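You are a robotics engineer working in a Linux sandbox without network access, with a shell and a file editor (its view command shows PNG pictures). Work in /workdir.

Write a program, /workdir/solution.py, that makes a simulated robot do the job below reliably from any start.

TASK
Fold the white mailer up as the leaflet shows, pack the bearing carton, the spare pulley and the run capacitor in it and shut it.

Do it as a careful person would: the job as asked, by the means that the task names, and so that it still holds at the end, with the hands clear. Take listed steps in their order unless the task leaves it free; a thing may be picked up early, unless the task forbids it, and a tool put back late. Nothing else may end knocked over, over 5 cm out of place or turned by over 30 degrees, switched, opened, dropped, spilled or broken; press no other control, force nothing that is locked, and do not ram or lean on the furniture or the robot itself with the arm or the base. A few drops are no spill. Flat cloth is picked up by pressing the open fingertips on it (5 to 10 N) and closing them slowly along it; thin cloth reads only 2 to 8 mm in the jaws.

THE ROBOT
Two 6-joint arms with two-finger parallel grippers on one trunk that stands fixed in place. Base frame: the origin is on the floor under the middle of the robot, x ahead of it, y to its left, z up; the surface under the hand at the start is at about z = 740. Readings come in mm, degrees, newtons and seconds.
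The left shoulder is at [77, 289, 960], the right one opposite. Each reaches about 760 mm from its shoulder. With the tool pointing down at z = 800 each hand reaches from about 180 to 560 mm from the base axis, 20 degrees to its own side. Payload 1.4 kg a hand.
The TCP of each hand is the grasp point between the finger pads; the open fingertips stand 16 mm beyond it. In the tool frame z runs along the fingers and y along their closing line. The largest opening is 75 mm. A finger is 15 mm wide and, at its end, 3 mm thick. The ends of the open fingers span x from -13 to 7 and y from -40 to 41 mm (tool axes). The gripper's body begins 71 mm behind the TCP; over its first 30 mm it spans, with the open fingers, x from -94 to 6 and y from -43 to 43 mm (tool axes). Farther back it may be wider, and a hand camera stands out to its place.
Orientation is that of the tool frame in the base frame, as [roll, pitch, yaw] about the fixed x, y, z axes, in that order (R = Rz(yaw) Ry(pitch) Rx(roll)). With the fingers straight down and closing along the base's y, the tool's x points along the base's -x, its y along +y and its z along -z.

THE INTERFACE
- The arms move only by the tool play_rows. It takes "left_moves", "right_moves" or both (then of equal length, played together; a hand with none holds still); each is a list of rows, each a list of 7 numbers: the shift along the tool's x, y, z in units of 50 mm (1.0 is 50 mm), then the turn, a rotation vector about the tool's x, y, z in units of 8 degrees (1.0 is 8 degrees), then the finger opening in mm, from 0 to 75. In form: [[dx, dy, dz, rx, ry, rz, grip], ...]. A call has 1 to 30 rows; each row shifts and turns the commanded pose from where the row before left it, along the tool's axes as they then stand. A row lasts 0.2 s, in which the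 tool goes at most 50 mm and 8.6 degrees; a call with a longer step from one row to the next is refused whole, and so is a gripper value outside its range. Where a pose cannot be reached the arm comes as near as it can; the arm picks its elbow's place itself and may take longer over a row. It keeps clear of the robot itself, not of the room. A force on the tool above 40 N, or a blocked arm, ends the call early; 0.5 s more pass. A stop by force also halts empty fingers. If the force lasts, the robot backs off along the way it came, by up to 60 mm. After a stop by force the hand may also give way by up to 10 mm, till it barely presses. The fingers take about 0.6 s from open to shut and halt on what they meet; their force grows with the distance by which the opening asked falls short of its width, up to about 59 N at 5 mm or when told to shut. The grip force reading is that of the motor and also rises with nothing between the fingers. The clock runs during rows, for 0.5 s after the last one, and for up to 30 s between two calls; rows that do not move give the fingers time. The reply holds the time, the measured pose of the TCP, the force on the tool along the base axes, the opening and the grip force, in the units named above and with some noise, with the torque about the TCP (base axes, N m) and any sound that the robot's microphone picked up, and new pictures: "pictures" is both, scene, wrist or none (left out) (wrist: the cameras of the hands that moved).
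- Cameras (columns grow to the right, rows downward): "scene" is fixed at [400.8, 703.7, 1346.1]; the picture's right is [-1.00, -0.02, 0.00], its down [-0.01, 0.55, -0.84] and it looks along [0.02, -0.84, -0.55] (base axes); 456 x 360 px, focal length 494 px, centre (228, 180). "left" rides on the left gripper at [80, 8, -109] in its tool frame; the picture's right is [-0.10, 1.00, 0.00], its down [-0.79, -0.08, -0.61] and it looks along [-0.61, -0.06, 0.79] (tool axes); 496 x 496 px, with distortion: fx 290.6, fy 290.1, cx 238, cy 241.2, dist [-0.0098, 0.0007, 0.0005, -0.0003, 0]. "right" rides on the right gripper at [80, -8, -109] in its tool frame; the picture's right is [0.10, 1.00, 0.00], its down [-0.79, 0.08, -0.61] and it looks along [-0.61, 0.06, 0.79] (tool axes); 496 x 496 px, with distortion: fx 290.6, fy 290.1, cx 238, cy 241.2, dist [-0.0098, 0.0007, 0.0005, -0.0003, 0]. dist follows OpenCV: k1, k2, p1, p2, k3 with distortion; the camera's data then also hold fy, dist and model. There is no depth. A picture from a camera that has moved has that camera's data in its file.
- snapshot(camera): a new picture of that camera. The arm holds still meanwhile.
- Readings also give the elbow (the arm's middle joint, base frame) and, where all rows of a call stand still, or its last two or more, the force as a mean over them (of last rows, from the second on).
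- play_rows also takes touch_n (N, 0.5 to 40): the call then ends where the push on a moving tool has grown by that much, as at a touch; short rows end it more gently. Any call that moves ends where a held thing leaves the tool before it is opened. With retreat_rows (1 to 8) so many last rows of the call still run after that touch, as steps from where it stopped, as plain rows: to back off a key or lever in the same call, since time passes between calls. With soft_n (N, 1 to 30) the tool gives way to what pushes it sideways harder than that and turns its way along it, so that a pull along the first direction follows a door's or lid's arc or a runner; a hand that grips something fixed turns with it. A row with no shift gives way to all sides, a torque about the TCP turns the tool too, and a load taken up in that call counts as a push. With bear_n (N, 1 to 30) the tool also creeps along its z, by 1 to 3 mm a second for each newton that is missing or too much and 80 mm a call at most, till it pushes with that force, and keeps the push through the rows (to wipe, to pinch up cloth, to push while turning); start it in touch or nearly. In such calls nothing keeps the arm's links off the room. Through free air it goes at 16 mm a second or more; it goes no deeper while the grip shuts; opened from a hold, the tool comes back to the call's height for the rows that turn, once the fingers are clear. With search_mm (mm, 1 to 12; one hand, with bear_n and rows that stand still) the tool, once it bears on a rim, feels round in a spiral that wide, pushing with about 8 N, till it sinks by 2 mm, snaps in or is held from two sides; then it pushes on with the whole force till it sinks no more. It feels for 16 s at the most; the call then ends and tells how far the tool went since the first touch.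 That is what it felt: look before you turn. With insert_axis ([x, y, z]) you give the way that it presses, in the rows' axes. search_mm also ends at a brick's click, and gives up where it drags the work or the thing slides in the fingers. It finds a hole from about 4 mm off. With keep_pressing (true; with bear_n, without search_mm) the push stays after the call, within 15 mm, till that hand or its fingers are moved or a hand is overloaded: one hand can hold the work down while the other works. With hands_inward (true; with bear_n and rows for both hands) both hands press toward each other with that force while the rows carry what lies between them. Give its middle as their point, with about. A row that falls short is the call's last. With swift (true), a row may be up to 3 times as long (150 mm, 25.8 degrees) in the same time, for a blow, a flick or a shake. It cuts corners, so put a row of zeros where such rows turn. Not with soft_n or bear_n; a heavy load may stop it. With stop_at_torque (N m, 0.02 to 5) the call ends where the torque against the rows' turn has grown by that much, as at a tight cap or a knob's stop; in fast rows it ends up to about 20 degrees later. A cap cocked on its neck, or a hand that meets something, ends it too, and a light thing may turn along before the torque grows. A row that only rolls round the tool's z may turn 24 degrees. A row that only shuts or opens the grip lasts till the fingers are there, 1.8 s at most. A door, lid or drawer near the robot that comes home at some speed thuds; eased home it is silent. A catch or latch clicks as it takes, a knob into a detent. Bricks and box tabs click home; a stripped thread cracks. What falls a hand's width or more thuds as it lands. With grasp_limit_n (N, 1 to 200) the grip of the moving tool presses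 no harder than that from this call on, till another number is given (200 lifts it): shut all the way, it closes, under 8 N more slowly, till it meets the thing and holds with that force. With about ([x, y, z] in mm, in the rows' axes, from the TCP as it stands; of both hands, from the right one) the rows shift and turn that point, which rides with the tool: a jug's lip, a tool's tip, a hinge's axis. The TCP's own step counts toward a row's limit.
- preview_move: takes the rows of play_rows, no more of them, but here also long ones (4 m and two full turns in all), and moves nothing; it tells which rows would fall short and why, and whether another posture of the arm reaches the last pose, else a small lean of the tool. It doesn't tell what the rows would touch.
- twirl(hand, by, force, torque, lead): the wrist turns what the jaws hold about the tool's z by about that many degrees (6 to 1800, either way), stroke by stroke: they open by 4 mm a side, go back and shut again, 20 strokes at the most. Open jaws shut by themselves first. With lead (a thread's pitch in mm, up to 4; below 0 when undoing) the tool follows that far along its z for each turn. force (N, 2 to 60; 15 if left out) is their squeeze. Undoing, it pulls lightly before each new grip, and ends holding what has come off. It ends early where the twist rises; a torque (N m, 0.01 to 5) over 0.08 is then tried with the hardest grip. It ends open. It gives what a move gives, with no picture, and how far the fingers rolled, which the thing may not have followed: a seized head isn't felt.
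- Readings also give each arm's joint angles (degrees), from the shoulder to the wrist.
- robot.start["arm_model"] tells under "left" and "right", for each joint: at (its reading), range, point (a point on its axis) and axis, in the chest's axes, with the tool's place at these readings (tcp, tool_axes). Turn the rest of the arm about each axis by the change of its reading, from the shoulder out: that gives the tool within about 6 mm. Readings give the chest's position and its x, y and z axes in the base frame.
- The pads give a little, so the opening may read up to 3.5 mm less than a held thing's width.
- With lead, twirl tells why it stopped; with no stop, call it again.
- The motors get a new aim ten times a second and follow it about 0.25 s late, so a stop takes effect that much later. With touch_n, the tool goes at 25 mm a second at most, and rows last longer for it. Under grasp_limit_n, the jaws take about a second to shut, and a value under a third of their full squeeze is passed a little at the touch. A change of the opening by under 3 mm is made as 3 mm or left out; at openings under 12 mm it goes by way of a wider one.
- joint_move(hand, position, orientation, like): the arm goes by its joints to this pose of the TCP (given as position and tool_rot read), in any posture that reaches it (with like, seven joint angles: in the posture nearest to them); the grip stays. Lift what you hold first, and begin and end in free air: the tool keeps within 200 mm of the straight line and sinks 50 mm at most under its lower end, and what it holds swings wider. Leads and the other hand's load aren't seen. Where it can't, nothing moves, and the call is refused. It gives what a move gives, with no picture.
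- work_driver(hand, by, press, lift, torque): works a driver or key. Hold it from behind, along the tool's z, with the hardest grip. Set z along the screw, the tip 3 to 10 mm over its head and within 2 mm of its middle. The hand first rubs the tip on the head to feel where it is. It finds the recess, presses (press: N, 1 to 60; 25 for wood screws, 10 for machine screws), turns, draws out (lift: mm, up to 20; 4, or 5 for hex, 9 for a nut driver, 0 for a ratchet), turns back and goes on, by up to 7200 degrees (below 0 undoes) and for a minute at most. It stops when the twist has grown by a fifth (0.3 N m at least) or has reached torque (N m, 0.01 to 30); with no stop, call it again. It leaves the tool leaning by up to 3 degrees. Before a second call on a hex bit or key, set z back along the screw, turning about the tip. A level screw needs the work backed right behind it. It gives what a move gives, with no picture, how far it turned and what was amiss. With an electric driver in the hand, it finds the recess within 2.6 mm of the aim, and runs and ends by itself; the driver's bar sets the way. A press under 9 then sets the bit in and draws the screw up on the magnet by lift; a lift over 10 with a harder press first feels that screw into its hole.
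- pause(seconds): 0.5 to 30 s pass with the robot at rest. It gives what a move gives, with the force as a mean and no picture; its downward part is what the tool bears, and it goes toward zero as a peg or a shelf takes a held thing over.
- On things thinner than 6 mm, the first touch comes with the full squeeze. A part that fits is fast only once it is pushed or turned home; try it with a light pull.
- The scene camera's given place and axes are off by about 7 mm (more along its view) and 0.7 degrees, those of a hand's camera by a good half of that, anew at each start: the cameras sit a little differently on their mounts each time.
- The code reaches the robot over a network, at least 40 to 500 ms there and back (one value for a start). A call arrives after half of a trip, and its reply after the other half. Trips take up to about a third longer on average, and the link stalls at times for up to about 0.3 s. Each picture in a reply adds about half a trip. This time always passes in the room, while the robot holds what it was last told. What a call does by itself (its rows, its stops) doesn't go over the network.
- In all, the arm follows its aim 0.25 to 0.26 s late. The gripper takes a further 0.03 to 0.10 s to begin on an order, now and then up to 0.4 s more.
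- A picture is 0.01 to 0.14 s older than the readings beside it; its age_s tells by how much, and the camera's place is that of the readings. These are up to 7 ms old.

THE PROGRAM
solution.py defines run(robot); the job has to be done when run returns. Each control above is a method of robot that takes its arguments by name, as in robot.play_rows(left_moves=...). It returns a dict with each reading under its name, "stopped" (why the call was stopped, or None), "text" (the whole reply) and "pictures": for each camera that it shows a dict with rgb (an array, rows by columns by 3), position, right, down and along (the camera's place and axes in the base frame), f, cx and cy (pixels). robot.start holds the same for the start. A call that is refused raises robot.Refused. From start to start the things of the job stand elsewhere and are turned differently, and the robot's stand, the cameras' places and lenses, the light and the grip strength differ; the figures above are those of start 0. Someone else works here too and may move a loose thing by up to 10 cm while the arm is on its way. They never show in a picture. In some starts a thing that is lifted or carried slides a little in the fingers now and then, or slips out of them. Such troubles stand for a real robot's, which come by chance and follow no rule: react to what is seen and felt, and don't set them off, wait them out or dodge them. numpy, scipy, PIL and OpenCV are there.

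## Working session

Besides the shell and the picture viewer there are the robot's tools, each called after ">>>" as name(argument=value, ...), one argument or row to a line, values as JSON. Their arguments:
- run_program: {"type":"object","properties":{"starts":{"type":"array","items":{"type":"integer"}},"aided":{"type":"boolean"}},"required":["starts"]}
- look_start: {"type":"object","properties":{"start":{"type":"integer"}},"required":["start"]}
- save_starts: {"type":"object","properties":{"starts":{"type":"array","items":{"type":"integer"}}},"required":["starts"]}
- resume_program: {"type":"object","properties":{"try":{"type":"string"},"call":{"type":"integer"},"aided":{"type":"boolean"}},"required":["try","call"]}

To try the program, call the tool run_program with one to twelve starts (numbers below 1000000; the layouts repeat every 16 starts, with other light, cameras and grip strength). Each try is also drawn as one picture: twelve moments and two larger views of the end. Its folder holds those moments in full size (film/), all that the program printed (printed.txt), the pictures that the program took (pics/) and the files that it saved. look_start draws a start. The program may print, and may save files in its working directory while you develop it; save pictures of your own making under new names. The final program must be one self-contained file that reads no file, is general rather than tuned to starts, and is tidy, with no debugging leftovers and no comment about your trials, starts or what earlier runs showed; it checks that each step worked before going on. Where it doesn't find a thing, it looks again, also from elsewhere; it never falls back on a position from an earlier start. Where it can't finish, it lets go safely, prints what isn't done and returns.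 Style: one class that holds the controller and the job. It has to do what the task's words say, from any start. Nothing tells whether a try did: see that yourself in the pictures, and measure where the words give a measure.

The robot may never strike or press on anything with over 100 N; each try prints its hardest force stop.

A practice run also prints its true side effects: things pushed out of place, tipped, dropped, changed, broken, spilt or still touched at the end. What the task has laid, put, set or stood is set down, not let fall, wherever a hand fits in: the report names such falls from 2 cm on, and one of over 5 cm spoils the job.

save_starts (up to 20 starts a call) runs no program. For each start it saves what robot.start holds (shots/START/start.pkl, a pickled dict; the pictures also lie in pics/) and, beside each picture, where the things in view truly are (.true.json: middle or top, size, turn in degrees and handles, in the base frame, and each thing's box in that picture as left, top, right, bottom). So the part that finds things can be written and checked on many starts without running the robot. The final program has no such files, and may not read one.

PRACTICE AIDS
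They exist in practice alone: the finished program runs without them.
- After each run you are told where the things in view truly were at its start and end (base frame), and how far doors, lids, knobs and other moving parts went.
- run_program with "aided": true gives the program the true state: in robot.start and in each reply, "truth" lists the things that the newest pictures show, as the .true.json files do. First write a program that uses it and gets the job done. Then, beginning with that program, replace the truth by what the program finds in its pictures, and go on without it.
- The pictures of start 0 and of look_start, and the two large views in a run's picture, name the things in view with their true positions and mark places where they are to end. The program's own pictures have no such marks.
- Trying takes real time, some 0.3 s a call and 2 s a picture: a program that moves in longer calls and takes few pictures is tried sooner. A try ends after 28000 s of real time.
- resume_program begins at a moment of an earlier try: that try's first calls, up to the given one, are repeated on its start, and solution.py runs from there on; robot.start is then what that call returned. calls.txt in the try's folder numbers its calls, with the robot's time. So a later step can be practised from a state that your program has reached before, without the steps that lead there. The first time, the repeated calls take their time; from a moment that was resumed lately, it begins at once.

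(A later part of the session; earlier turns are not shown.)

>>> run_program(
  starts=[1,4],
  aided=true,
)

```text
start 1: the program ran to its end; ended at 81 s after 34 calls; force stops 0; side effects: none; picture: runs/046_start1/film.png
truly, at the start (base frame, mm): white mailer middle [318.0, -241.0, 741.0], turned -138.0 degrees; bearing carton middle [566.0, 23.0, 749.0], turned -176.0 degrees; white mailer inside top [321.0, -244.0, 743.0], turned -138.0 degrees; spare pulley middle [551.0, -172.0, 749.0], turned -57.0 degrees; run capacitor middle [691.0, -114.0, 750.0], turned -2.0 degrees; white mailer back wall middle [378.0, -309.0, 741.0], turned to -0.0 degrees (shut 90.0, open 0.0); white mailer front wall middle [258.0, -174.0, 741.0], turned to 0.0 degrees (shut 90.0, open 0.0); white mailer right outer wall middle [225.0, -324.0, 741.0], turned to -0.0 degrees (shut 90.0, open 0.0); white mailer right back ear middle [291.0, -385.0, 741.0], turned to 0.0 degrees (shut 90.0, open 0.0); white mailer right front ear middle [172.0, -252.0, 741.0], turned to -0.0 degrees (shut 90.0, open 0.0); white mailer left outer wall middle [411.0, -158.0, 741.0], turned to -0.0 degrees (shut 90.0, open 0.0); white mailer right wall top middle [199.0, -347.0, 741.0], turned to 0.0 degrees (shut 90.0, open 0.0); white mailer left back ear middle [464.0, -230.0, 741.0], turned to 0.0 degrees (shut 90.0, open 0.0); white mailer left front ear middle [345.0, -97.0, 741.0], turned to -0.0 degrees (shut 90.0, open 0.0); white mailer left wall top middle [437.0, -134.0, 741.0], turned to 0.0 degrees (shut 90.0, open 0.0); white mailer lid middle [438.0, -375.0, 741.0], turned to -0.0 degrees (shut 90.0, open 0.0)
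truly, at the end (base frame, mm): white mailer middle [318.0, -241.0, 741.0], turned -138.0 degrees; bearing carton middle [566.0, 23.0, 749.0], turned -176.0 degrees; white mailer inside top [321.0, -244.0, 743.0], turned -138.0 degrees; spare pulley middle [551.0, -172.0, 749.0], turned -57.0 degrees; run capacitor middle [691.0, -114.0, 750.0], turned -2.0 degrees; white mailer right wall top middle [199.0, -347.0, 741.0], turned to 0.0 degrees (shut 90.0, open 0.0); white mailer right inner wall middle [173.0, -370.0, 741.0], turned to 0.0 degrees (shut 90.0, open 0.0); white mailer right outer wall middle [225.0, -324.0, 741.0], turned to -0.0 degrees (shut 90.0, open 0.0); white mailer right front ear middle [172.0, -252.0, 741.0], turned to -0.0 degrees (shut 90.0, open 0.0); white mailer left front ear middle [345.0, -97.0, 741.0], turned to -0.0 degrees (shut 90.0, open 0.0); white mailer right back ear middle [291.0, -385.0, 741.0], turned to 0.0 degrees (shut 90.0, open 0.0); white mailer front wall middle [258.0, -174.0, 741.0], turned to 0.0 degrees (shut 90.0, open 0.0); white mailer left wall top middle [437.0, -134.0, 741.0], turned to 0.0 degrees (shut 90.0, open 0.0); white mailer left outer wall middle [411.0, -158.0, 741.0], turned to -0.0 degrees (shut 90.0, open 0.0); white mailer left inner wall middle [463.0, -112.0, 741.0], turned to 0.0 degrees (shut 90.0, open 0.0); white mailer back wall middle [378.0, -309.0, 741.0], turned to -0.0 degrees (shut 90.0, open 0.0)
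truly, parts that move: white mailer back wall turns from 90 (shut) to 0 (open) degrees: -0 at the start, -0 to -0 on the way, -0 at the end; white mailer front wall turns from 90 (shut) to 0 (open) degrees: 0 at the start, 0 to 0 on the way, 0 at the end; white mailer right outer wall turns from 90 (shut) to 0 (open) degrees: -0 at the start, -0 to -0 on the way, -0 at the end; white mailer right back ear turns from 90 (shut) to 0 (open) degrees: 0 at the start, 0 to 0 on the way, 0 at the end; white mailer right front ear turns from 90 (shut) to 0 (open) degrees: -0 at the start, -0 to -0 on the way, -0 at the end; white mailer left outer wall turns from 90 (shut) to 0 (open) degrees: -0 at the start, -0 to -0 on the way, -0 at the end; white mailer right wall top turns from 90 (shut) to 0 (open) degrees: 0 at the start, 0 to 0 on the way, 0 at the end; white mailer left back ear turns from 90 (shut) to 0 (open) degrees: 0 at the start, 0 to 0 on the way, 0 at the end

start 4: the program ran to its end; ended at 72 s after 35 calls; force stops 0; side effects: none; picture: runs/046_start4/film.png
truly, at the start (base frame, mm): white mailer middle [317.0, 68.0, 741.0], turned -61.0 degrees; bearing carton middle [414.0, 365.0, 749.0], turned -73.0 degrees; white mailer inside top [320.0, 70.0, 743.0], turned -61.0 degrees; spare pulley middle [397.0, 460.0, 749.0], turned -124.0 degrees; run capacitor middle [531.0, 350.0, 750.0], turned 167.0 degrees; white mailer front wall middle [238.0, 23.0, 741.0], turned to 0.0 degrees (shut 90.0, open 0.0); white mailer right front ear middle [296.0, -77.0, 741.0], turned to -0.0 degrees (shut 90.0, open 0.0); white mailer right outer wall middle [378.0, -41.0, 741.0], turned to -0.0 degrees (shut 90.0, open 0.0); white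 mailer right wall top middle [395.0, -72.0, 741.0], turned to 0.0 degrees (shut 90.0, open 0.0); white mailer left front ear middle [182.0, 125.0, 741.0], turned to -0.0 degrees (shut 90.0, open 0.0); white mailer back wall middle [396.0, 112.0, 741.0], turned to -0.0 degrees (shut 90.0, open 0.0); white mailer left outer wall middle [255.0, 176.0, 741.0], turned to -0.0 degrees (shut 90.0, open 0.0); white mailer left inner wall middle [221.0, 237.0, 741.0], turned to 0.0 degrees (shut 90.0, open 0.0); white mailer right inner wall middle [412.0, -101.0, 741.0], turned to 0.0 degrees (shut 90.0, open 0.0); white mailer right back ear middle [452.0, 10.0, 741.0], turned to 0.0 degrees (shut 90.0, open 0.0); white mailer left back ear middle [337.0, 213.0, 741.0], turned to 0.0 degrees (shut 90.0, open 0.0)
truly, at the end (base frame, mm): white mailer middle [317.0, 68.0, 741.0], turned -61.0 degrees; bearing carton middle [414.0, 365.0, 749.0], turned -73.0 degrees; white mailer inside top [320.0, 70.0, 743.0], turned -61.0 degrees; spare pulley middle [397.0, 460.0, 749.0], turned -124.0 degrees; run capacitor middle [531.0, 350.0, 750.0], turned 167.0 degrees; white mailer left inner wall middle [221.0, 237.0, 741.0], turned to 0.0 degrees (shut 90.0, open 0.0); white mailer left wall top middle [238.0, 207.0, 741.0], turned to 0.0 degrees (shut 90.0, open 0.0); white mailer left outer wall middle [255.0, 176.0, 741.0], turned to -0.0 degrees (shut 90.0, open 0.0); white mailer left back ear middle [337.0, 213.0, 741.0], turned to 0.0 degrees (shut 90.0, open 0.0); white mailer right front ear middle [296.0, -77.0, 741.0], turned to -0.0 degrees (shut 90.0, open 0.0); white mailer left front ear middle [182.0, 125.0, 741.0], turned to -0.0 degrees (shut 90.0, open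 0.0); white mailer right inner wall middle [412.0, -101.0, 741.0], turned to 0.0 degrees (shut 90.0, open 0.0); white mailer right wall top middle [395.0, -72.0, 741.0], turned to 0.0 degrees (shut 90.0, open 0.0); white mailer left lid wing middle [422.0, 248.0, 741.0], turned to 0.0 degrees (shut 90.0, open 0.0); white mailer right outer wall middle [378.0, -41.0, 741.0], turned to -0.0 degrees (shut 90.0, open 0.0); white mailer front wall middle [238.0, 23.0, 741.0], turned to 0.0 degrees (shut 90.0, open 0.0)
truly, parts that move: white mailer front wall turns from 90 (shut) to 0 (open) degrees: 0 at the start, 0 to 0 on the way, 0 at the end; white mailer right front ear turns from 90 (shut) to 0 (open) degrees: -0 at the start, -0 to -0 on the way, -0 at the end; white mailer right outer wall turns from 90 (shut) to 0 (open) degrees: -0 at the start, -0 to -0 on the way, -0 at the end; white mailer right wall top turns from 90 (shut) to 0 (open) degrees: 0 at the start, 0 to 0 on the way, 0 at the end; white mailer left front ear turns from 90 (shut) to 0 (open) degrees: -0 at the start, -0 to -0 on the way, -0 at the end; white mailer back wall turns from 90 (shut) to 0 (open) degrees: -0 at the start, -0 to -0 on the way, -0 at the end; white mailer left outer wall turns from 90 (shut) to 0 (open) degrees: -0 at the start, -0 to -0 on the way, -0 at the end; white mailer left inner wall turns from 90 (shut) to 0 (open) degrees: 0 at the start, 0 to 0 on the way, 0 at the end
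```

```bash
cd /workdir; for d in $(ls -d runs/* | tail -2); do echo $d; cat $d/out.txt; done
```

```text
runs/046_start1
misses r2.2 r1.3 r0.8 r1.9 r1.3 r1.6 r2.0 l1.6 l0.8 l1.0 l1.6 l1.8 l1.5 l0.8 l1.7 r5.0 s0.2
SURVEY 34 [ 313.1 -246.  -138.5] ref [-4.2 -4.2 -0.2] room -136 [-647.5  332.5 -162.5  327.5 -212.5] run:571/41 86s
END 34 86s
runs/046_start4
misses r1.1 r1.5 r0.8 r0.9 r0.7 r0.8 r1.0 l1.7 l1.4 l1.2 l0.8 l2.1 l1.0 l1.0 l1.6 r2.1 s0.2
SURVEY 35 [317.8  65.3 -60.8] ref [ 0.7 -1.4 -0.2] room -90 [-677.5  302.5 -182.5  297.5 -212.5] bea:3/7 82s
END 35 82s
```

```bash
cd /workdir; wc -l p/*.py; cat p/base.py
```

```text
   323 p/base.py
   250 p/ctl.py
    84 p/dev.py
   577 p/job.py
   168 p/look.py
    50 p/off.py
   451 p/sight.py
     6 p/x1.py
     4 p/x2.py
     8 p/x3.py
    28 p/x4.py
  1949 total
"""Fold the white mailer, pack the three parts in it and shut it.

Lengths are in mm, angles in degrees, forces in N.  The mailer's own frame has its origin in the
middle of the floor panel, X to the right, Y towards the lid and Z up.
"""
import re
from collections import namedtuple
from copy import copy
from functools import lru_cache, partial
from types import SimpleNamespace

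import cv2
import numpy as np
from scipy.ndimage import map_coordinates
from scipy.optimize import least_squares
from scipy.spatial.distance import cdist
from scipy.spatial.transform import Rotation

HANDS = ('left', 'right')
OTHER = {'left': 'right', 'right': 'left'}
SIDE = {'left': -1, 'right': 1}
TABLE = 740.0
CARD = 3.0
EX, EY, UP = np.eye(3)
ZERO = np.zeros(3)


# ---------------------------------------------------------------- rotations

def cos(a):
    return np.cos(np.radians(a))


def sin(a):
    return np.sin(np.radians(a))


def unit(v):
    return np.asarray(v, float) / np.linalg.norm(v)


def cross(a, b):
    return np.array([a[1] * b[2] - a[2] * b[1], a[2] * b[0] - a[0] * b[2], a[0] * b[1] - a[1] * b[0]])


def turn(vector):
    """Matrix of a rotation vector."""
    return cv2.Rodrigues(np.radians(np.asarray(vector, float)))[0]


def turn_of(R):
    """Rotation vector of a matrix."""
    return Rotation.from_matrix(R).as_rotvec(degrees=True)


def axes(along, across):
    """Tool axes with the fingers pointing one way and closing as near as may be along another."""
    z = unit(along)
    y = unit(across - z * (across @ z))
    return np.array([cross(y, z), y, z]).T


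def wrap(a):
    return (a + 180) % 360 - 180


# ---------------------------------------------------------------- arms

SHOULDER = {'left': np.array([60, 300, 960.0]), 'right': np.array([60, -300, 960.0])}
PLANK = np.array([60, 0, 875]), np.eye(3), np.array([120, 410, 22])
JOINT_LOW = np.array([-148, -88, -75, -88, -88, -118.0])
JOINT_HIGH = np.array([148, 118, 85, 88, 88, 118.0])
STIFFNESS = np.array([65, 75, 60, 13, 11, 8.0])  # N m / rad
FLANGE = np.array([[0, 0, 1.0], [0, 1, 0], [-1, 0, 0]])
WRIST_TO_TCP = np.array([44, 0, 166.3])
TIP = np.array([-3, 0, 16.0])
CAMERA = np.array([80, 0, -109.0])
OPEN = 75.0

# How an arm differs from its readings: camera shift (3) and turn (3), joint offsets (6),
# shift (3) and tilt (2) of the arm's foot, sag of two wrist joints (2).
ERROR_MEAN = np.r_[np.zeros(17), 0.8, 1.7]
ERROR_SPREAD = np.array([2, 2, 2.5, .5, .5, .5, 1.5, 1, 1, 4, 2, 2, 15, 15, 10, .7, .7, .3, .4])
# The postures in which these errors show: lean ahead, lean to the left, roll.
SURVEY = ((20, 0, -90), (10, 25, -55), (35, -25, -35), (0, 0, 0), (10, -25, 45), (35, 20, 60), (20, 0, 90))

Chain = namedtuple('Chain', 'p R shoulder elbow forearm wrist pitch_axis wrist_axis')


def chain(hand, q):
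    """Forward kinematics."""
    yaw = turn(UP * q[0])
    side = yaw[:, 1]
    shoulder = SHOULDER[hand] + 20 * yaw[:, 0]
    elbow = shoulder + yaw @ turn(EY * q[1]) @ (0, 0, 264)
    forearm = elbow + yaw @ turn(EY * (q[1] + q[2])) @ (245, 0, 60)
    R = yaw @ turn(EY * (q[1] + q[2] + q[3]))
    wrist = forearm + 74 * R[:, 0]
    tool = R @ turn(UP * q[4]) @ turn(EX * q[5]) @ FLANGE
    return Chain(wrist + tool @ WRIST_TO_TCP, tool, shoulder, elbow, forearm, wrist, side, R[:, 2])


def joints(hand, p, R):
    """Inverse kinematics: the joint angles, and the mm by which the arm could stretch farther."""
    w = p - R @ WRIST_TO_TCP - SHOULDER[hand]
    yaw = np.degrees(np.arctan2(w[1], w[0]))
    M = turn(-UP * yaw) @ R @ FLANGE.T
    pitch = np.arctan2(-M[2, 0], M[0, 0])
    if pitch < -np.pi / 2:
        pitch += 2 * np.pi
    r = np.hypot(w[0], w[1]) - 20 - 74 * np.cos(pitch)
    z = w[2] + 74 * np.sin(pitch)
    upper, lower, span = 264.0, 252.24, np.hypot(r, z)
    bend = np.arccos(min(1, max(-1, (span ** 2 - upper ** 2 - lower ** 2) / (2 * upper * lower))))
    q1 = np.degrees(np.arctan2(r, z) - np.arctan2(lower * np.sin(bend), upper + lower * np.cos(bend)))
    q2 = np.degrees(bend) - 76.24
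    q4 = np.degrees(np.arcsin(min(1, max(-1, M[1, 0]))))
    q5 = np.degrees(np.arctan2(-M[1, 2], M[1, 1]))
    return np.array([yaw, q1, q2, np.degrees(pitch) - q1 - q2, q4, q5]), 512 - span


def give(hand, q, force, at):
    """Joint angles by which the aim must lead for the tool point `at` to push with a force."""
    c = chain(hand, q)
    point = c.p + c.R @ at
    hinges = ((UP, SHOULDER[hand]), (c.pitch_axis, c.shoulder), (c.pitch_axis, c.elbow), (c.pitch_axis, c.forearm),
              (c.wrist_axis, c.wrist), (c.R[:, 2], c.wrist))
    return np.degrees([cross(axis, point - on) @ force / 1000 for axis, on in hinges] / STIFFNESS)


def joint_errors(hand, q, error):
    """Offsets of the joints, with the sag of the wrist under the hand's weight."""
    c = chain(hand, q)
    centre = c.wrist + c.R @ (5, 0, 75)
    pitch = cross(0.7 * (centre - c.forearm) + 0.6 * (c.wrist - c.forearm), -UP) @ c.pitch_axis
    side = cross(0.7 * (centre - c.wrist), -UP) @ c.wrist_axis
    return error[6:12] + 9.81e-3 * np.array([0, 0, 0, error[17] * pitch, error[18] * side, 0])


def true_pose(hand, q, error):
    """Where the tool truly is at these joint readings."""
    c = chain(hand, q + joint_errors(hand, q, error))
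    foot, tilt = SHOULDER[hand] - 40 * UP, turn((error[15], error[16], 0))
    return tilt @ (c.p - foot) + foot + error[12:15], tilt @ c.R


def reading_for(hand, p, R, error):
    """The joint readings at which the tool truly is at a pose, and the stretch that is left."""
    foot, tilt = SHOULDER[hand] - 40 * UP, turn((error[15], error[16], 0))
    q, stretch = joints(hand, tilt.T @ (p - foot - error[12:15]) + foot, tilt.T @ R)
    return q - joint_errors(hand, q - error[6:12], error), stretch


def camera_pose(hand, q, error, mount):
    """Where a hand's camera truly is; `mount` is its given place and axes in the tool frame."""
    p, R = true_pose(hand, q, error)
    return p + R @ (mount[0] + error[:3]), R @ mount[1] @ turn(error[3:6])


def finger_balls():
    """One finger as balls (x, y, z, radius) in the tool frame, its pad at y = 0."""
    balls = []
    for height, count in ((2, 2), (9, 3), (18, 3), (29, 4), (42, 4), (57, 4)):
        r = 1.5 + 0.177 * height
        balls += [(x, r, 16 - height, r) for x in np.linspace(7 - r, r - 13 - height, count)]
    return np.array(balls)


FINGER = finger_balls()
FINGERS = 2 * len(FINGER)
HAND = np.array([(x, y, -87, 19) for x in (-76, -44, -12) for y in (-25, 0, 25)]
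                + [(-44, 0, -118, 33), (-44, 0, -145, 33), (*CAMERA, 19), (50, 0, -114, 12), (20, 0, -118, 14)])


def arm_balls(hand, p, R, grip):
    """The whole arm as balls (x, y, z, radius): fingers, hand, wrist, forearm."""
    c = chain(hand, joints(hand, p, R)[0])
    finger = FINGER + (0, grip / 2, 0, 0)
    tool = np.vstack([finger, finger * (1, -1, 1, 1), HAND])
    tool[:, :3] = tool[:, :3] @ R.T + p
    links = [(*c.wrist, 36), (*c.wrist + 62 * c.wrist_axis, 34), (*(c.wrist + c.forearm) / 2, 36), (*c.forearm, 38)]
    links += [(*(c.forearm + (c.elbow - c.forearm) * t), 36) for t in (0.2, 0.4, 0.6, 0.8, 1)]
    return np.vstack([tool, links])


def body_balls(hand, q):
    """The upper arm, and its half of the plank that it stands on, as balls."""
    c = chain(hand, q)
    upper = [(*(c.shoulder + (c.elbow - c.shoulder) * t), 45) for t in np.arange(-0.2, 1.1, 0.15)]
    return np.array(upper + [(x, -SIDE[hand] * y, 875, 30) for x in range(-40, 161, 40) for y in range(20, 400, 37)])


# ---------------------------------------------------------------- the mailer

Panel = namedtuple('Panel', 'parent hinge out outline')


def blank():
    """The panels as they lie in the flat blank: parent, a point of the crease, the way out, outline."""
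    def rectangle(x0, x1, y0, y1):
        return [(x0, y0), (x1, y0), (x1, y1), (x0, y1)]

    corner = [(77.6, 237), (77.6, 273), (74.8, 283.5), (67, 291.3), (56.5, 294.2)]
    panels = {
        'floor': (None, (0, 0), (0, 0), rectangle(-93.3, 93.3, -59, 59)),
        'front': ('floor', (0, -59), (0, -1), rectangle(-90, 90, -121.6, -59)),
        'back': ('floor', (0, 59), (0, 1), rectangle(-90, 90, 59, 121.9)),
        'lid': ('back', (0, 121.9), (0, 1), rectangle(-82, 82, 121.9, 237)),
        'tuck': ('lid', (0, 237), (0, 1), corner + [(-x, y) for x, y in corner[::-1]]),
    }
    ear = [(90, 62), (144.5, 66), (144.5, 104.5), (119.7, 118), (90, 120.2)]
    wing = [(82, 124.5), (96, 128.2), (106.5, 135), (117.5, 146), (126.2, 157.7), (136.1, 173.5), (136.1, 211.8), (82, 231)]
    for side, s in SIDE.items():
        for name, parent, x, outline in (
                ('front ear', 'front', 90, [(x, -y) for x, y in ear]),
                ('back ear', 'back', 90, ear),
                ('outer', 'floor', 93.3, rectangle(93.3, 156.3, -60.3, 60.3)),
                ('top', f'{side} outer', 156.3, rectangle(156.3, 163.1, -56.4, 56.4)),
                ('inner', f'{side} top', 163.1, [(163.1, -56.2), (224, -53.2), (224, 53.2), (163.1, 56.2)]),
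                ('wing', 'lid', 82, wing)):
            panels[f'{side} {name}'] = (parent, (s * x, 0), (s, 0), [(s * x, y) for x, y in outline])
    result = {}
    for name, (parent, hinge, out, outline) in panels.items():
        outline = np.array(outline, float)
        if cv2.contourArea(outline.astype('f4'), True) < 0:
            outline = outline[::-1]
        result[name] = Panel(parent, np.r_[hinge, 0.0], np.r_[out, 0.0], outline)
    return result


def borders(outline, count=10):
    """A convex outline as lines (nx, ny, offset) with the outside positive."""
    step = np.roll(outline, -1, 0) - outline
    normal = step[:, ::-1] * (1, -1) / np.linalg.norm(step, axis=1)[:, None]
    return np.resize(np.c_[normal, -np.sum(normal * outline, 1)], (count, 3))


PANELS = blank()
INDEX = {name: i for i, name in enumerate(PANELS)}
BORDERS = np.array([borders(panel.outline) for panel in PANELS.values()])
# A shape is the mailer's place on the table, its tilt (right side up) and the angle of each crease.
SIDE_PARTS = ('outer', 'top', 'inner', 'front ear', 'back ear')
PLACE, CREASES = ('x', 'y', 'yaw'), tuple(PANELS)[1:]
FLAT = dict.fromkeys([*PLACE, 'tilt', *CREASES], 0.0)


@lru_cache(512)
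def _frames(values):
    shape = dict(zip(FLAT, values))
    yaw, tilt = turn(UP * shape['yaw']), turn(-EY * shape['tilt'])
    edge = -EX * 93.3 * np.sign(shape['tilt'])
    Rs = [yaw @ tilt]
    ts = [yaw @ (edge - tilt @ edge) + (shape['x'], shape['y'], TABLE + CARD / 2)]
    for name, panel in list(PANELS.items())[1:]:
        R, t = Rs[INDEX[panel.parent]], ts[INDEX[panel.parent]]
        fold = turn(cross(panel.out, UP) * shape[name])
        Rs.append(R @ fold)
        ts.append(t + R @ (panel.hinge - fold @ panel.hinge))
    return np.array(Rs), np.array(ts)


def frames(shape):
    """For all panels, the turns and shifts that take blank coordinates to the base frame."""
    return _frames(tuple(shape[name] for name in FLAT))


def frame(shape, name):
    Rs, ts = frames(shape)
    return Rs[INDEX[name]], ts[INDEX[name]]


def panel_gaps(shape, points):
    """Distances (panels by points) from the card."""
    Rs, ts = frames(shape)
    local = (points[None] - ts[:, None]) @ Rs
    outside = (local[..., :2] @ BORDERS[..., :2].transpose(0, 2, 1) + BORDERS[:, None, :, 2]).max(2)
    return np.hypot(np.maximum(outside, 0), local[..., 2]) - CARD / 2


def block_gaps(points, centre, R, half):
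    """Signed distances from a block."""
    d = np.abs((points - centre) @ R) - half
    return np.linalg.norm(np.maximum(d, 0), axis=1) + np.minimum(d.max(1), 0)


# The parts: half their size with and without what stands out, their place in the mailer, the turns at which
# the jaws may take them, whether they are round, and how much blue and white print tell for or against them.
Part = namedtuple('Part', 'half body slot turns round blue printed')
PARTS = {'bearing carton': Part(np.array([25, 25, 9]), np.array([25, 25, 9]), (-34, -14), range(0, 360, 90), False, 1, 0),
         'spare pulley': Part(np.array([24, 24, 9.5]), np.array([24, 24, 9.5]), (18, 27), range(0, 360, 45), True, -1, -1),
         'run capacitor': Part(np.array([24, 22, 10]), np.array([24, 16, 10]), (33, -25), (0, 180), False, -1, 1)}

# A waypoint: true pose of the TCP, opening, the force to push with, the tool point that pushes,
# how the mailer's shape then differs from the present one, and what else the fingers may touch there.
Key = namedtuple('Key', 'p R grip force at change touch', defaults=[()])

# A move with free values: `make(flip, *values)` gives its waypoints, each range is (lowest, liked best, highest),
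# and `touch` names what the fingers may touch.
Move = namedtuple('Move', 'hand make ranges touch flips', defaults=[(), (1, -1)])


def key_at(point, R, grip, force=ZERO, at=TIP, change=None):
    """The waypoint that puts the tool point `at` on a point."""
    return Key(point - R @ at, R, grip, force, np.asarray(at, float), change or {})


def backed(key, distance=0.0, up=0.0):
    """The waypoint drawn back along the fingers and raised, pushing on nothing."""
    return key._replace(p=key.p - key.R[:, 2] * distance + UP * up, force=ZERO)


def between(keys, step, angle=5, force=3, grip=8):
    """Waypoints in small steps from the first key on through the others."""
    path = []
    for a, b in zip(keys, keys[1:]):
        w = turn_of(a.R.T @ b.R)
        count = int(np.ceil(max(1, np.linalg.norm(b.p - a.p) / step, np.linalg.norm(w) / angle,
                                np.linalg.norm(b.force - a.force) / force, abs(b.grip - a.grip) / grip)))
        for t in np.arange(1, count + 1) / count:
            path.append(b._replace(p=a.p + (b.p - a.p) * t, R=a.R @ turn(w * t), grip=a.grip + (b.grip - a.grip) * t,
                                   force=a.force + (b.force - a.force) * t))
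    return path
```

```bash
cd /workdir; cat p/ctl.py; cat p/look.py
```

```text
class Stuck(Exception):
    """A step could not be done."""


class MailerJob:
    """The controller of both arms and the job that they do."""

    def __init__(self, robot):
        self.robot = robot
        self.reply = robot.start
        self.random = np.random.default_rng(0)
        self.error = {hand: ERROR_MEAN.copy() for hand in HANDS}
        self.command = {hand: self.read_pose(hand) for hand in HANDS}
        self.key = {hand: self.here(hand, OPEN) for hand in HANDS}
        self.squeezing = dict.fromkeys(HANDS, False)
        self.clicks = 0
        self.mount = {}
        for hand in HANDS:
            (p, R), picture = self.read_pose(hand), robot.start['pictures'][hand]
            self.mount[hand] = (picture['position'] - p) @ R, R.T @ camera_axes(picture)
        self.scene = robot.start['pictures']['scene']['position'], camera_axes(robot.start['pictures']['scene'])
        self.tint = dict.fromkeys([*HANDS, 'scene'], 0.03)
        self.shape, self.doubt = dict(FLAT), dict.fromkeys(FLAT, 0.0)
        self.room, self.blocks = None, {}
        self.watching, self.seen_from = dict.fromkeys(HANDS), dict.fromkeys(HANDS)
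        self.latched, self.packed = [], []

    # ------------------------------------------------------------ readings

    def read_pose(self, hand):
        R = Rotation.from_euler('xyz', self.reply[f'{hand}_tool_rot'], degrees=True).as_matrix()
        return np.array(self.reply[f'{hand}_position'], float), R

    def read_joints(self, hand):
        return joints(hand, *self.read_pose(hand))[0]

    def here(self, hand, grip=None):
        """Where the hand truly is, as a waypoint."""
        p, R = true_pose(hand, self.read_joints(hand), self.error[hand])
        return Key(p, R, self.key[hand].grip if grip is None else grip, ZERO, TIP, {})

    def gap(self, hand):
        return self.reply[f'{hand}_finger_gap']

    def shaped(self, change):
        return {**self.shape, **change}

    def on(self, panel, point, change={}):
        """A point of a panel, given as in the flat blank, in the base frame."""
        R, t = frame(self.shaped(change), panel)
        return R @ point + t

    # ------------------------------------------------------------ moving

    def aim(self, hand, key):
        """The joint angles to command for a waypoint, and the degrees of room that the joints have left."""
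        q, stretch = reading_for(hand, key.p, key.R, self.error[hand])
        if key.force.any():
            q = q + give(hand, q, key.force, key.at)
        return q, min((q - JOINT_LOW).min(), (JOINT_HIGH - q).min(), stretch / 2, (q[2] + 68) / 2)

    def rows(self, hand, path):
        """Rows for play_rows along a path, and the waypoint that each one heads for."""
        rows, heads = [], []
        p, R = self.command[hand]
        for i, key in enumerate(path):
            goal = chain(hand, self.aim(hand, key)[0])
            w = turn_of(R.T @ goal.R)
            count = int(np.ceil(max(1, np.linalg.norm(goal.p - p) / 48, np.linalg.norm(w) / 8.4)))
            shift, w = (goal.p - p) / count, w / count
            grip = 0 if self.squeezing[hand] else np.clip(key.grip, 0, OPEN)
            for _ in range(count):
                rows.append([float(v) for v in (*(R.T @ shift / 50), *(w / 8), grip)])
                p, R = p + shift, R @ turn(w)
                heads.append((i, p, R))
        return rows, heads

    def call(self, control, **arguments):
        try:
            self.reply = {**self.reply, **getattr(self.robot, control)(**arguments)}
        except self.robot.Refused as refusal:
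            raise Stuck(f'{control} was refused: {refusal}') from None
        self.clicks += sum(heard.count('click') for heard in re.findall('heard:.*', self.reply['text']))

    def anchor(self, hand):
        """Give the arm an aim that is known exactly: the pose that it has."""
        self.command[hand] = self.read_pose(hand)
        self.key[hand] = self.here(hand)
        try:
            self.call('joint_move', hand=hand, position=self.reply[f'{hand}_position'],
                      orientation=self.reply[f'{hand}_tool_rot'], like=self.reply[f'{hand}_joint angles'])
        except Stuck:
            pass

    def recover(self, hand):
        """A stop makes both arms drop their aims; take them up again, and let the other hand push as before."""
        other, key = OTHER[hand], self.key[OTHER[hand]]
        self.anchor(hand)
        self.command[other] = self.read_pose(other)
        if key.force.any():
            rows, heads = self.rows(other, between([self.here(other), key], 8))
            self.call('play_rows', **{f'{other}_moves': rows[:30]})
            self.command[other] = self.read_pose(other) if self.reply['stopped'] else heads[:30][-1][1:]

    def play(self, hand, path, **options):
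        """Follow a path.  Returns False where a force or the arm's reach ended it early."""
        rows, heads = self.rows(hand, path)
        self.watching[hand] = None
        for first in range(0, len(rows), 30):
            part = heads[first:first + 30]
            self.call('play_rows', **{f'{hand}_moves': rows[first:first + 30]}, **options)
            self.key[hand], self.command[hand] = path[part[-1][0]], part[-1][1:]
            text = self.reply['text']
            if self.reply['stopped'] or 'out of reach' in text:
                self.recover(hand)
                slipped = re.search(r'row (\d+).*left the tool', text)
                if not slipped:
                    return False
                return self.play(hand, path[part[min(int(slipped[1]), len(part)) - 1][0]:], **options)
        return True

    def move(self, hand, keys, step=8, hold=0, **options):
        """Go through waypoints in straight lines, and stay for some rows at the last."""
        path = between([self.key[hand], *keys], step)
        return self.play(hand, path + path[-1:] * hold, **options)

    def squeeze(self, hand, force):
        """Shut the jaws and keep them squeezing; returns the opening at which they halt."""
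        self.squeezing[hand] = True
        self.play(hand, [self.key[hand]], grasp_limit_n=force)
        self.play(hand, [self.key[hand]] * 2)
        self.key[hand] = self.key[hand]._replace(grip=self.gap(hand))
        return self.gap(hand)

    def let_go(self, hand, keys, **options):
        """Stop squeezing, and go through waypoints."""
        self.squeezing[hand] = False
        return self.move(hand, keys, **options)

    # ------------------------------------------------------------ planning

    def arm(self, hand):
        return arm_balls(hand, self.key[hand].p, self.key[hand].R, self.key[hand].grip)

    def clearance(self, hand, key, other, touch=()):
        """The least gap between the arm and anything that it is not meant to touch; `other` is the other arm."""
        balls = arm_balls(hand, key.p, key.R, key.grip)
        if self.squeezing[hand] and key.grip > 30:
            balls = np.vstack([balls, (*key.p + 10 * key.R[:, 2], 34)])
        points, radii = balls[:, :3], balls[:, 3]
        card = panel_gaps(self.shaped(key.change), points) - radii
        table = points[:, 2] - radii - TABLE
        touch = (*touch, *key.touch)
        for name in touch:
            if name == 'table' or name in INDEX:
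                (table if name == 'table' else card[INDEX[name]])[:FINGERS] = 99
        gaps = [card.min(), table.min(), (block_gaps(points, *PLANK) - radii).min() - 8]
        gaps += [(block_gaps(points, *block) - radii).min() for name, block in self.blocks.items() if name not in touch]
        return min(*gaps, (cdist(points, other[:, :3]) - radii[:, None] - other[:, 3]).min(initial=999) - 25)

    def plan(self, move, tries=90, alone=False):
        """The best free values of a move: their cost, the room that they leave, and the values themselves."""
        hand, (low, liked, high) = move.hand, np.array(move.ranges, float).T
        other = self.arm(OTHER[hand])[:0 if alone else None]

        def judge(flip, values):
            keys = move.make(flip, *values)
            rooms = np.array([self.aim(hand, key)[1] for key in keys])
            gaps = np.array([self.clearance(hand, key, other, move.touch) for key in keys])
            cost = np.sum(np.maximum(7 - rooms, 0) ** 2) + np.sum(np.maximum(12 - gaps, 0) ** 2) / 4
            cost += 8 * np.sum(np.maximum(2 - rooms, 0) ** 2 + np.maximum(2 - gaps, 0) ** 2)
            cost += 30 * np.sum(((values - liked) / (high - low + 1e-9)) ** 2)
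            return cost, min(rooms.min(), gaps.min() + 4), (flip, *values)

        found = [judge(flip, liked) for flip in move.flips]
        if min(found)[0] > 1:
            found += [judge(flip, self.random.uniform(low, high)) for flip in move.flips for _ in range(tries // 5)]
            best = min(found)
            for spread in np.geomspace(0.3, 0.02, tries):
                flip, *values = best[2]
                step = self.random.normal(0, spread, len(low)) * (high - low) * (self.random.random(len(low)) < 0.7)
                best = min(best, judge(flip, np.clip(values + step, low, high)))
            found.append(best)
        return min(found)

    def choose(self, move):
        """The best values of a move; raises Stuck where none leave room."""
        best = self.plan(move)
        if best[1] < 0:
            best = min(best, self.plan(move, 300))
        if best[1] < 0:
            raise Stuck(f'the {move.hand} hand has no room')
        return best[2]

    def easier(self, build):
        """The move of the hand that can do it more easily; the other hand goes out of its way."""
        move = min(map(build, HANDS), key=lambda move: self.plan(move, 30, alone=True)[0])
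        self.watch(OTHER[move.hand])
        return move

    def route(self, hand, goal):
        """A path through free air to a waypoint, by the joints."""
        def key_of(q):
            return goal._replace(force=ZERO, change={}, touch=(), **dict(zip('pR', true_pose(hand, q, self.error[hand]))))

        def line(a, b, step):
            count = int(np.abs((b - a) * (1.3, 1.3, 1, .7, .6, .4)).max() / step) + 1
            return [a + (b - a) * t for t in np.arange(1, count + 1) / count]

        other = self.arm(OTHER[hand])
        ends = [self.aim(hand, key._replace(force=ZERO))[0] for key in (self.key[hand], goal)]
        tight = [self.clearance(hand, key_of(q), other) - 2 for q in ends]

        def free(a, b):
            for q in line(a, b, 2.5):
                need = min(15, *(gap + np.abs(q - end).max() * 0.7 for gap, end in zip(tight, ends)))
                if self.clearance(hand, key_of(q), other) < need:
                    return False
            return True

        trees = [[(ends[0],)], [(ends[1],)]]
        nodes = ends if free(*ends) else None
        for attempt in range(600):
            if nodes is not None:
                break
            grown, far = trees[attempt % 2], trees[1 - attempt % 2]
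            branch = grown[self.random.integers(len(grown))]
            step = self.random.normal(0, 1, 6) * (12, 12, 12, 18, 18, 25) + (0, -8, -4, 4, 0, 0) + (far[0][0] - branch[-1]) * 0.2
            q = np.clip(branch[-1] + step, JOINT_LOW + (60, 30, 12, 4, 4, 4), JOINT_HIGH - (60, 4, 4, 4, 4, 4))
            if free(branch[-1], q):
                grown.append((*branch, q))
                near = min(far, key=lambda other: np.abs(other[-1] - q).sum())
                if free(q, near[-1]):
                    nodes = [*grown[-1], *near[::-1]][::1 - 2 * (attempt % 2)]
        if nodes is None:
            raise Stuck(f'the {hand} hand finds no free way')
        path, i = [], 0
        while i < len(nodes) - 1:
            j = next(j for j in range(len(nodes) - 1, i, -1) if j == i + 1 or free(nodes[i], nodes[j]))
            path += [key_of(q) for q in line(nodes[i], nodes[j], 3.5)]
            i = j
        return path

    def travel(self, hand, goal):
        for _ in range(3):
            if self.play(hand, self.route(hand, goal)):
                return
            self.move(hand, [backed(self.key[hand], 15, 15)])
        raise Stuck(f'the {hand} arm is stopped on its way')

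    # ------------------------------------------------------------ looking

    def view(self, camera, spread, picture=None):
        """A new picture (or the given one) from a camera whose pose is known to within a spread."""
        if picture is None:
            self.call('snapshot', camera=camera)
            picture = self.reply['pictures'][camera]
        q, pose = None, self.scene
        if camera in HANDS:
            tool = camera_axes(picture) @ self.mount[camera][1].T
            q = joints(camera, picture['position'] - tool @ self.mount[camera][0], tool)[0]
            pose = camera_pose(camera, q, self.error[camera], self.mount[camera])
        balls = [arm_balls(hand, *self.here(hand)[:2], self.gap(hand)) for hand in HANDS]
        balls += [body_balls(hand, self.read_joints(hand)) for hand in HANDS]
        return make_view(camera, picture, q, *pose, spread, np.vstack(balls), self.tint[camera])

    def go_look(self, hand, target, pitch, side, roll=0, distance=330, heading=None):
        """Point the hand's camera at a target, about as given: leaning ahead and to the left, and rolled."""
        if heading is None:
            heading = np.degrees(np.arctan2(*(target - SHOULDER[hand])[1::-1]))

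        def make(flip, pitch, side, roll, distance):
            aimed = turn(UP * heading) @ turn(-EY * pitch) @ turn(EX * side) @ axes(-UP, EY)
            key = key_at(target - aimed[:, 2] * distance, aimed @ turn(UP * roll) @ turn(EY * 20), OPEN, at=CAMERA)
            return [key, backed(key, -25, -10)]

        ranges = [(pitch - 30, pitch, pitch + 40), (side - 25, side, side + 25), (roll - 60, roll, roll + 60),
                  (distance - 50, distance, distance + 120)]
        self.travel(hand, make(*self.choose(Move(hand, make, ranges, flips=(1,))))[0])

    def middle(self):
        return self.on('floor', (0, 25, 0))

    def watch(self, hand):
        """Take the hand out of the way, to its own side, and keep its camera on the mailer."""
        if self.watching[hand] is None or np.linalg.norm(self.watching[hand] - self.middle()) > 50:
            self.go_look(hand, self.middle() + UP * 30, 15, SIDE[hand] * 45, 0, 500, 0)
            self.watching[hand] = self.middle()

    def expect(self, change, spread):
        """Note what a move should have done to the mailer, and how far that may be off."""
        self.shape.update(change)
        self.doubt.update({name: max(spread * (0.35 if name == 'yaw' else 1), self.doubt[name]) for name in change})
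        self.seen_from = dict.fromkeys(HANDS)

    def observe(self, hand, *needed):
        """Look at the mailer, if need be from several sides, until its place and the named creases are known."""
        other = 'scene' if self.squeezing[OTHER[hand]] else OTHER[hand]
        views = [self.view(hand, (0.6, 0.15)), self.view(other, (2.5, 0.4))]
        fixed = [f'{side} {part}' for side in self.latched for part in SIDE_PARTS]
        least = {**{name: 1 if name in fixed or abs(self.shape[name]) < 3 else 2.4 for name in CREASES}, 'x': 7, 'y': 7, 'yaw': 2.5}
        spread = {name: max(self.doubt[name], least.get(name, 0.01)) for name in FLAT}
        for attempt, (pitch, side) in enumerate([(30, 0), (20, 35 * SIDE[hand]), (20, -30 * SIDE[hand]), (0, 0)]):
            fit = recognise(views, self.shape, spread, fixed)
            known = all(fit.doubt[name] < {'yaw': 0.8}.get(name, 3.2) and name not in fit.lost for name in (*PLACE, *needed))
            if fit.found > 0.42 and (known or attempt == 3):
                self.shape, self.doubt = {**fit.shape, 'tilt': 0.0}, fit.doubt
                self.seen_from[hand] = self.key[hand]
                self.follow_parts(fit.views)
                return fit.views
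            if attempt < 3:
                self.go_look(hand, self.middle() + UP * 30, pitch, side)
                views = [self.view(hand, (0.6, 0.15)), *views[:3]]
        raise Stuck('the mailer is not recognised')

    def approach(self, move, *needed):
        """Go to the first waypoint of a move and make sure of the mailer from there; returns the move's values."""
        hand = move.hand
        for _ in range(3):
            values = self.choose(move)
            first, second = move.make(*values)[:2]
            self.travel(hand, first)
            seen = self.seen_from[hand]
            if seen is None or np.linalg.norm(seen.p - first.p) > 60 or any(self.doubt[name] > 3.2 for name in needed):
                self.observe(hand, *needed)
            keys = move.make(*values)
            if np.linalg.norm(keys[1].p - second.p) < 12:
                if np.linalg.norm(keys[0].p - self.key[hand].p) > 3:
                    self.travel(hand, keys[0])
                return values
        raise Stuck('the mailer does not keep still')

    def note_part(self, part, centre, yaw, *_):
        self.blocks[part] = centre, turn(UP * yaw), PARTS[part].half

    def follow_parts(self, views):
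        """Bring the places of the parts up to date; one that is missing where it lay is looked for, else forgotten."""
        masks, missing = [part_mask(view, self.shape) for view in views], []
        for part in PARTS:
            if part in self.blocks:
                quality, weight, centre, yaw = fit_part(views, masks, self.shape, part, self.blocks[part][0])
                if quality > 0.6 and weight > 0.3:
                    self.note_part(part, centre, yaw)
                elif quality < 0.45 and weight > 0.5:
                    del self.blocks[part]
            if part not in self.blocks and part not in self.packed:
                missing.append(part)
        if missing:
            for part, pose in find_parts(views, self.shape, self.room, missing).items():
                self.note_part(part, *pose)

    def find_blank(self):
        """Find the flat mailer anywhere in reach."""
        views = [self.view(camera, (8, 3), picture) for camera, picture in self.robot.start['pictures'].items()]
        anywhere = {**FLAT, 'x': 370, 'y': -100, 'yaw': -90}, {**dict.fromkeys(FLAT, 0.01), 'x': 130, 'y': 150, 'yaw': 100}
        for hand, y in (('right', -200), ('left', 150), ('right', 0), (None, 0)):
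            fits = sorted((locate([view], *anywhere) for view in views), key=lambda fit: -fit.score)
            if fits[0].found > 0.65 and fits[0].score > 35:
                self.shape = fits[0].shape
                self.note_room([fit for fit in fits if fit.found > 0.55 and fit.score > 15])
                return
            if hand:
                self.go_look(hand, np.array([400, y, TABLE]), 20, 0, 0, 420)
                views = [self.view(hand, (8, 3)), self.view('scene', (8, 3))]
        raise Stuck('the mailer is nowhere to be seen')

    def sight(self, camera, fits):
        """Add a picture of the flat mailer to the fits, if it shows enough of it."""
        view = self.view(camera, (7, 0.7) if camera == 'scene' else (8, 3))
        for spread in (16, 50):
            fit = locate([view], self.shape, {**dict.fromkeys(FLAT, 0.01), 'x': spread, 'y': spread, 'yaw': spread / 4})
            if fit.found > 0.6 and fit.score > 15:
                self.tint[camera] += np.median(view.warmth[(card_mask(fit.views[0], fit.shape) > 0) & (view.card > 0.5)]) / 2
                view.strengths.clear()
                fits.append(fit)
                self.shape = fit.shape if spread > 16 else self.shape
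                return

    def survey(self):
        """Look at the flat mailer from many postures: that tells the arms' errors, and shows the table and the parts."""
        self.find_blank()
        for _ in range(3):
            fits = []
            self.watch('left')
            for hand in ('right', 'left'):
                for pitch, side, roll in SURVEY:
                    try:
                        self.go_look(hand, self.middle(), pitch, side, roll, 280)
                    except Stuck:
                        continue
                    self.sight(hand, fits)
                if fits:
                    self.note_room(fits)
                self.watch(hand)
            for camera in (*HANDS, 'scene'):
                self.sight(camera, fits)
            errors, scene, shape, misses = calibrate([sighting(fit) for fit in fits], self.mount, self.scene, self.shape)
            cameras = [fit.views[0].camera for fit in fits]
            if min(map(cameras.count, HANDS)) > 4 and np.sort(misses)[-2] < 5:
                break
        else:
            raise Stuck('the arms cannot be calibrated')
        self.error, self.scene, self.shape = errors, scene, shape
        self.key = {hand: self.here(hand) for hand in HANDS}
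        self.follow_parts(self.note_room(fits))

    def note_room(self, fits):
        """Find the free part of the table; what lies behind it and to its right counts as walls.  Returns the views."""
        views, (floor, centre) = [copy(fit.views[0]) for fit in fits], frame(self.shape, 'floor')
        for view, fit in zip(views, fits):
            t, R = sighting(fit)[2:4]
            view.t, view.R = floor @ t + centre, floor @ R
        room = self.room = find_room(views, self.shape)
        for name, low, high in (('leaflet', (room.board - 10, room.back + 10, 0), (room.right, room.back + 200, 300)),
                                ('beside', (room.right + 5, room.front + 130, -300), (room.right + 600, room.back + 200, 280))):
            self.blocks[name] = room.origin + room.R @ np.add(low, high) / 2, room.R, np.subtract(high, low) / 2
        return views
```

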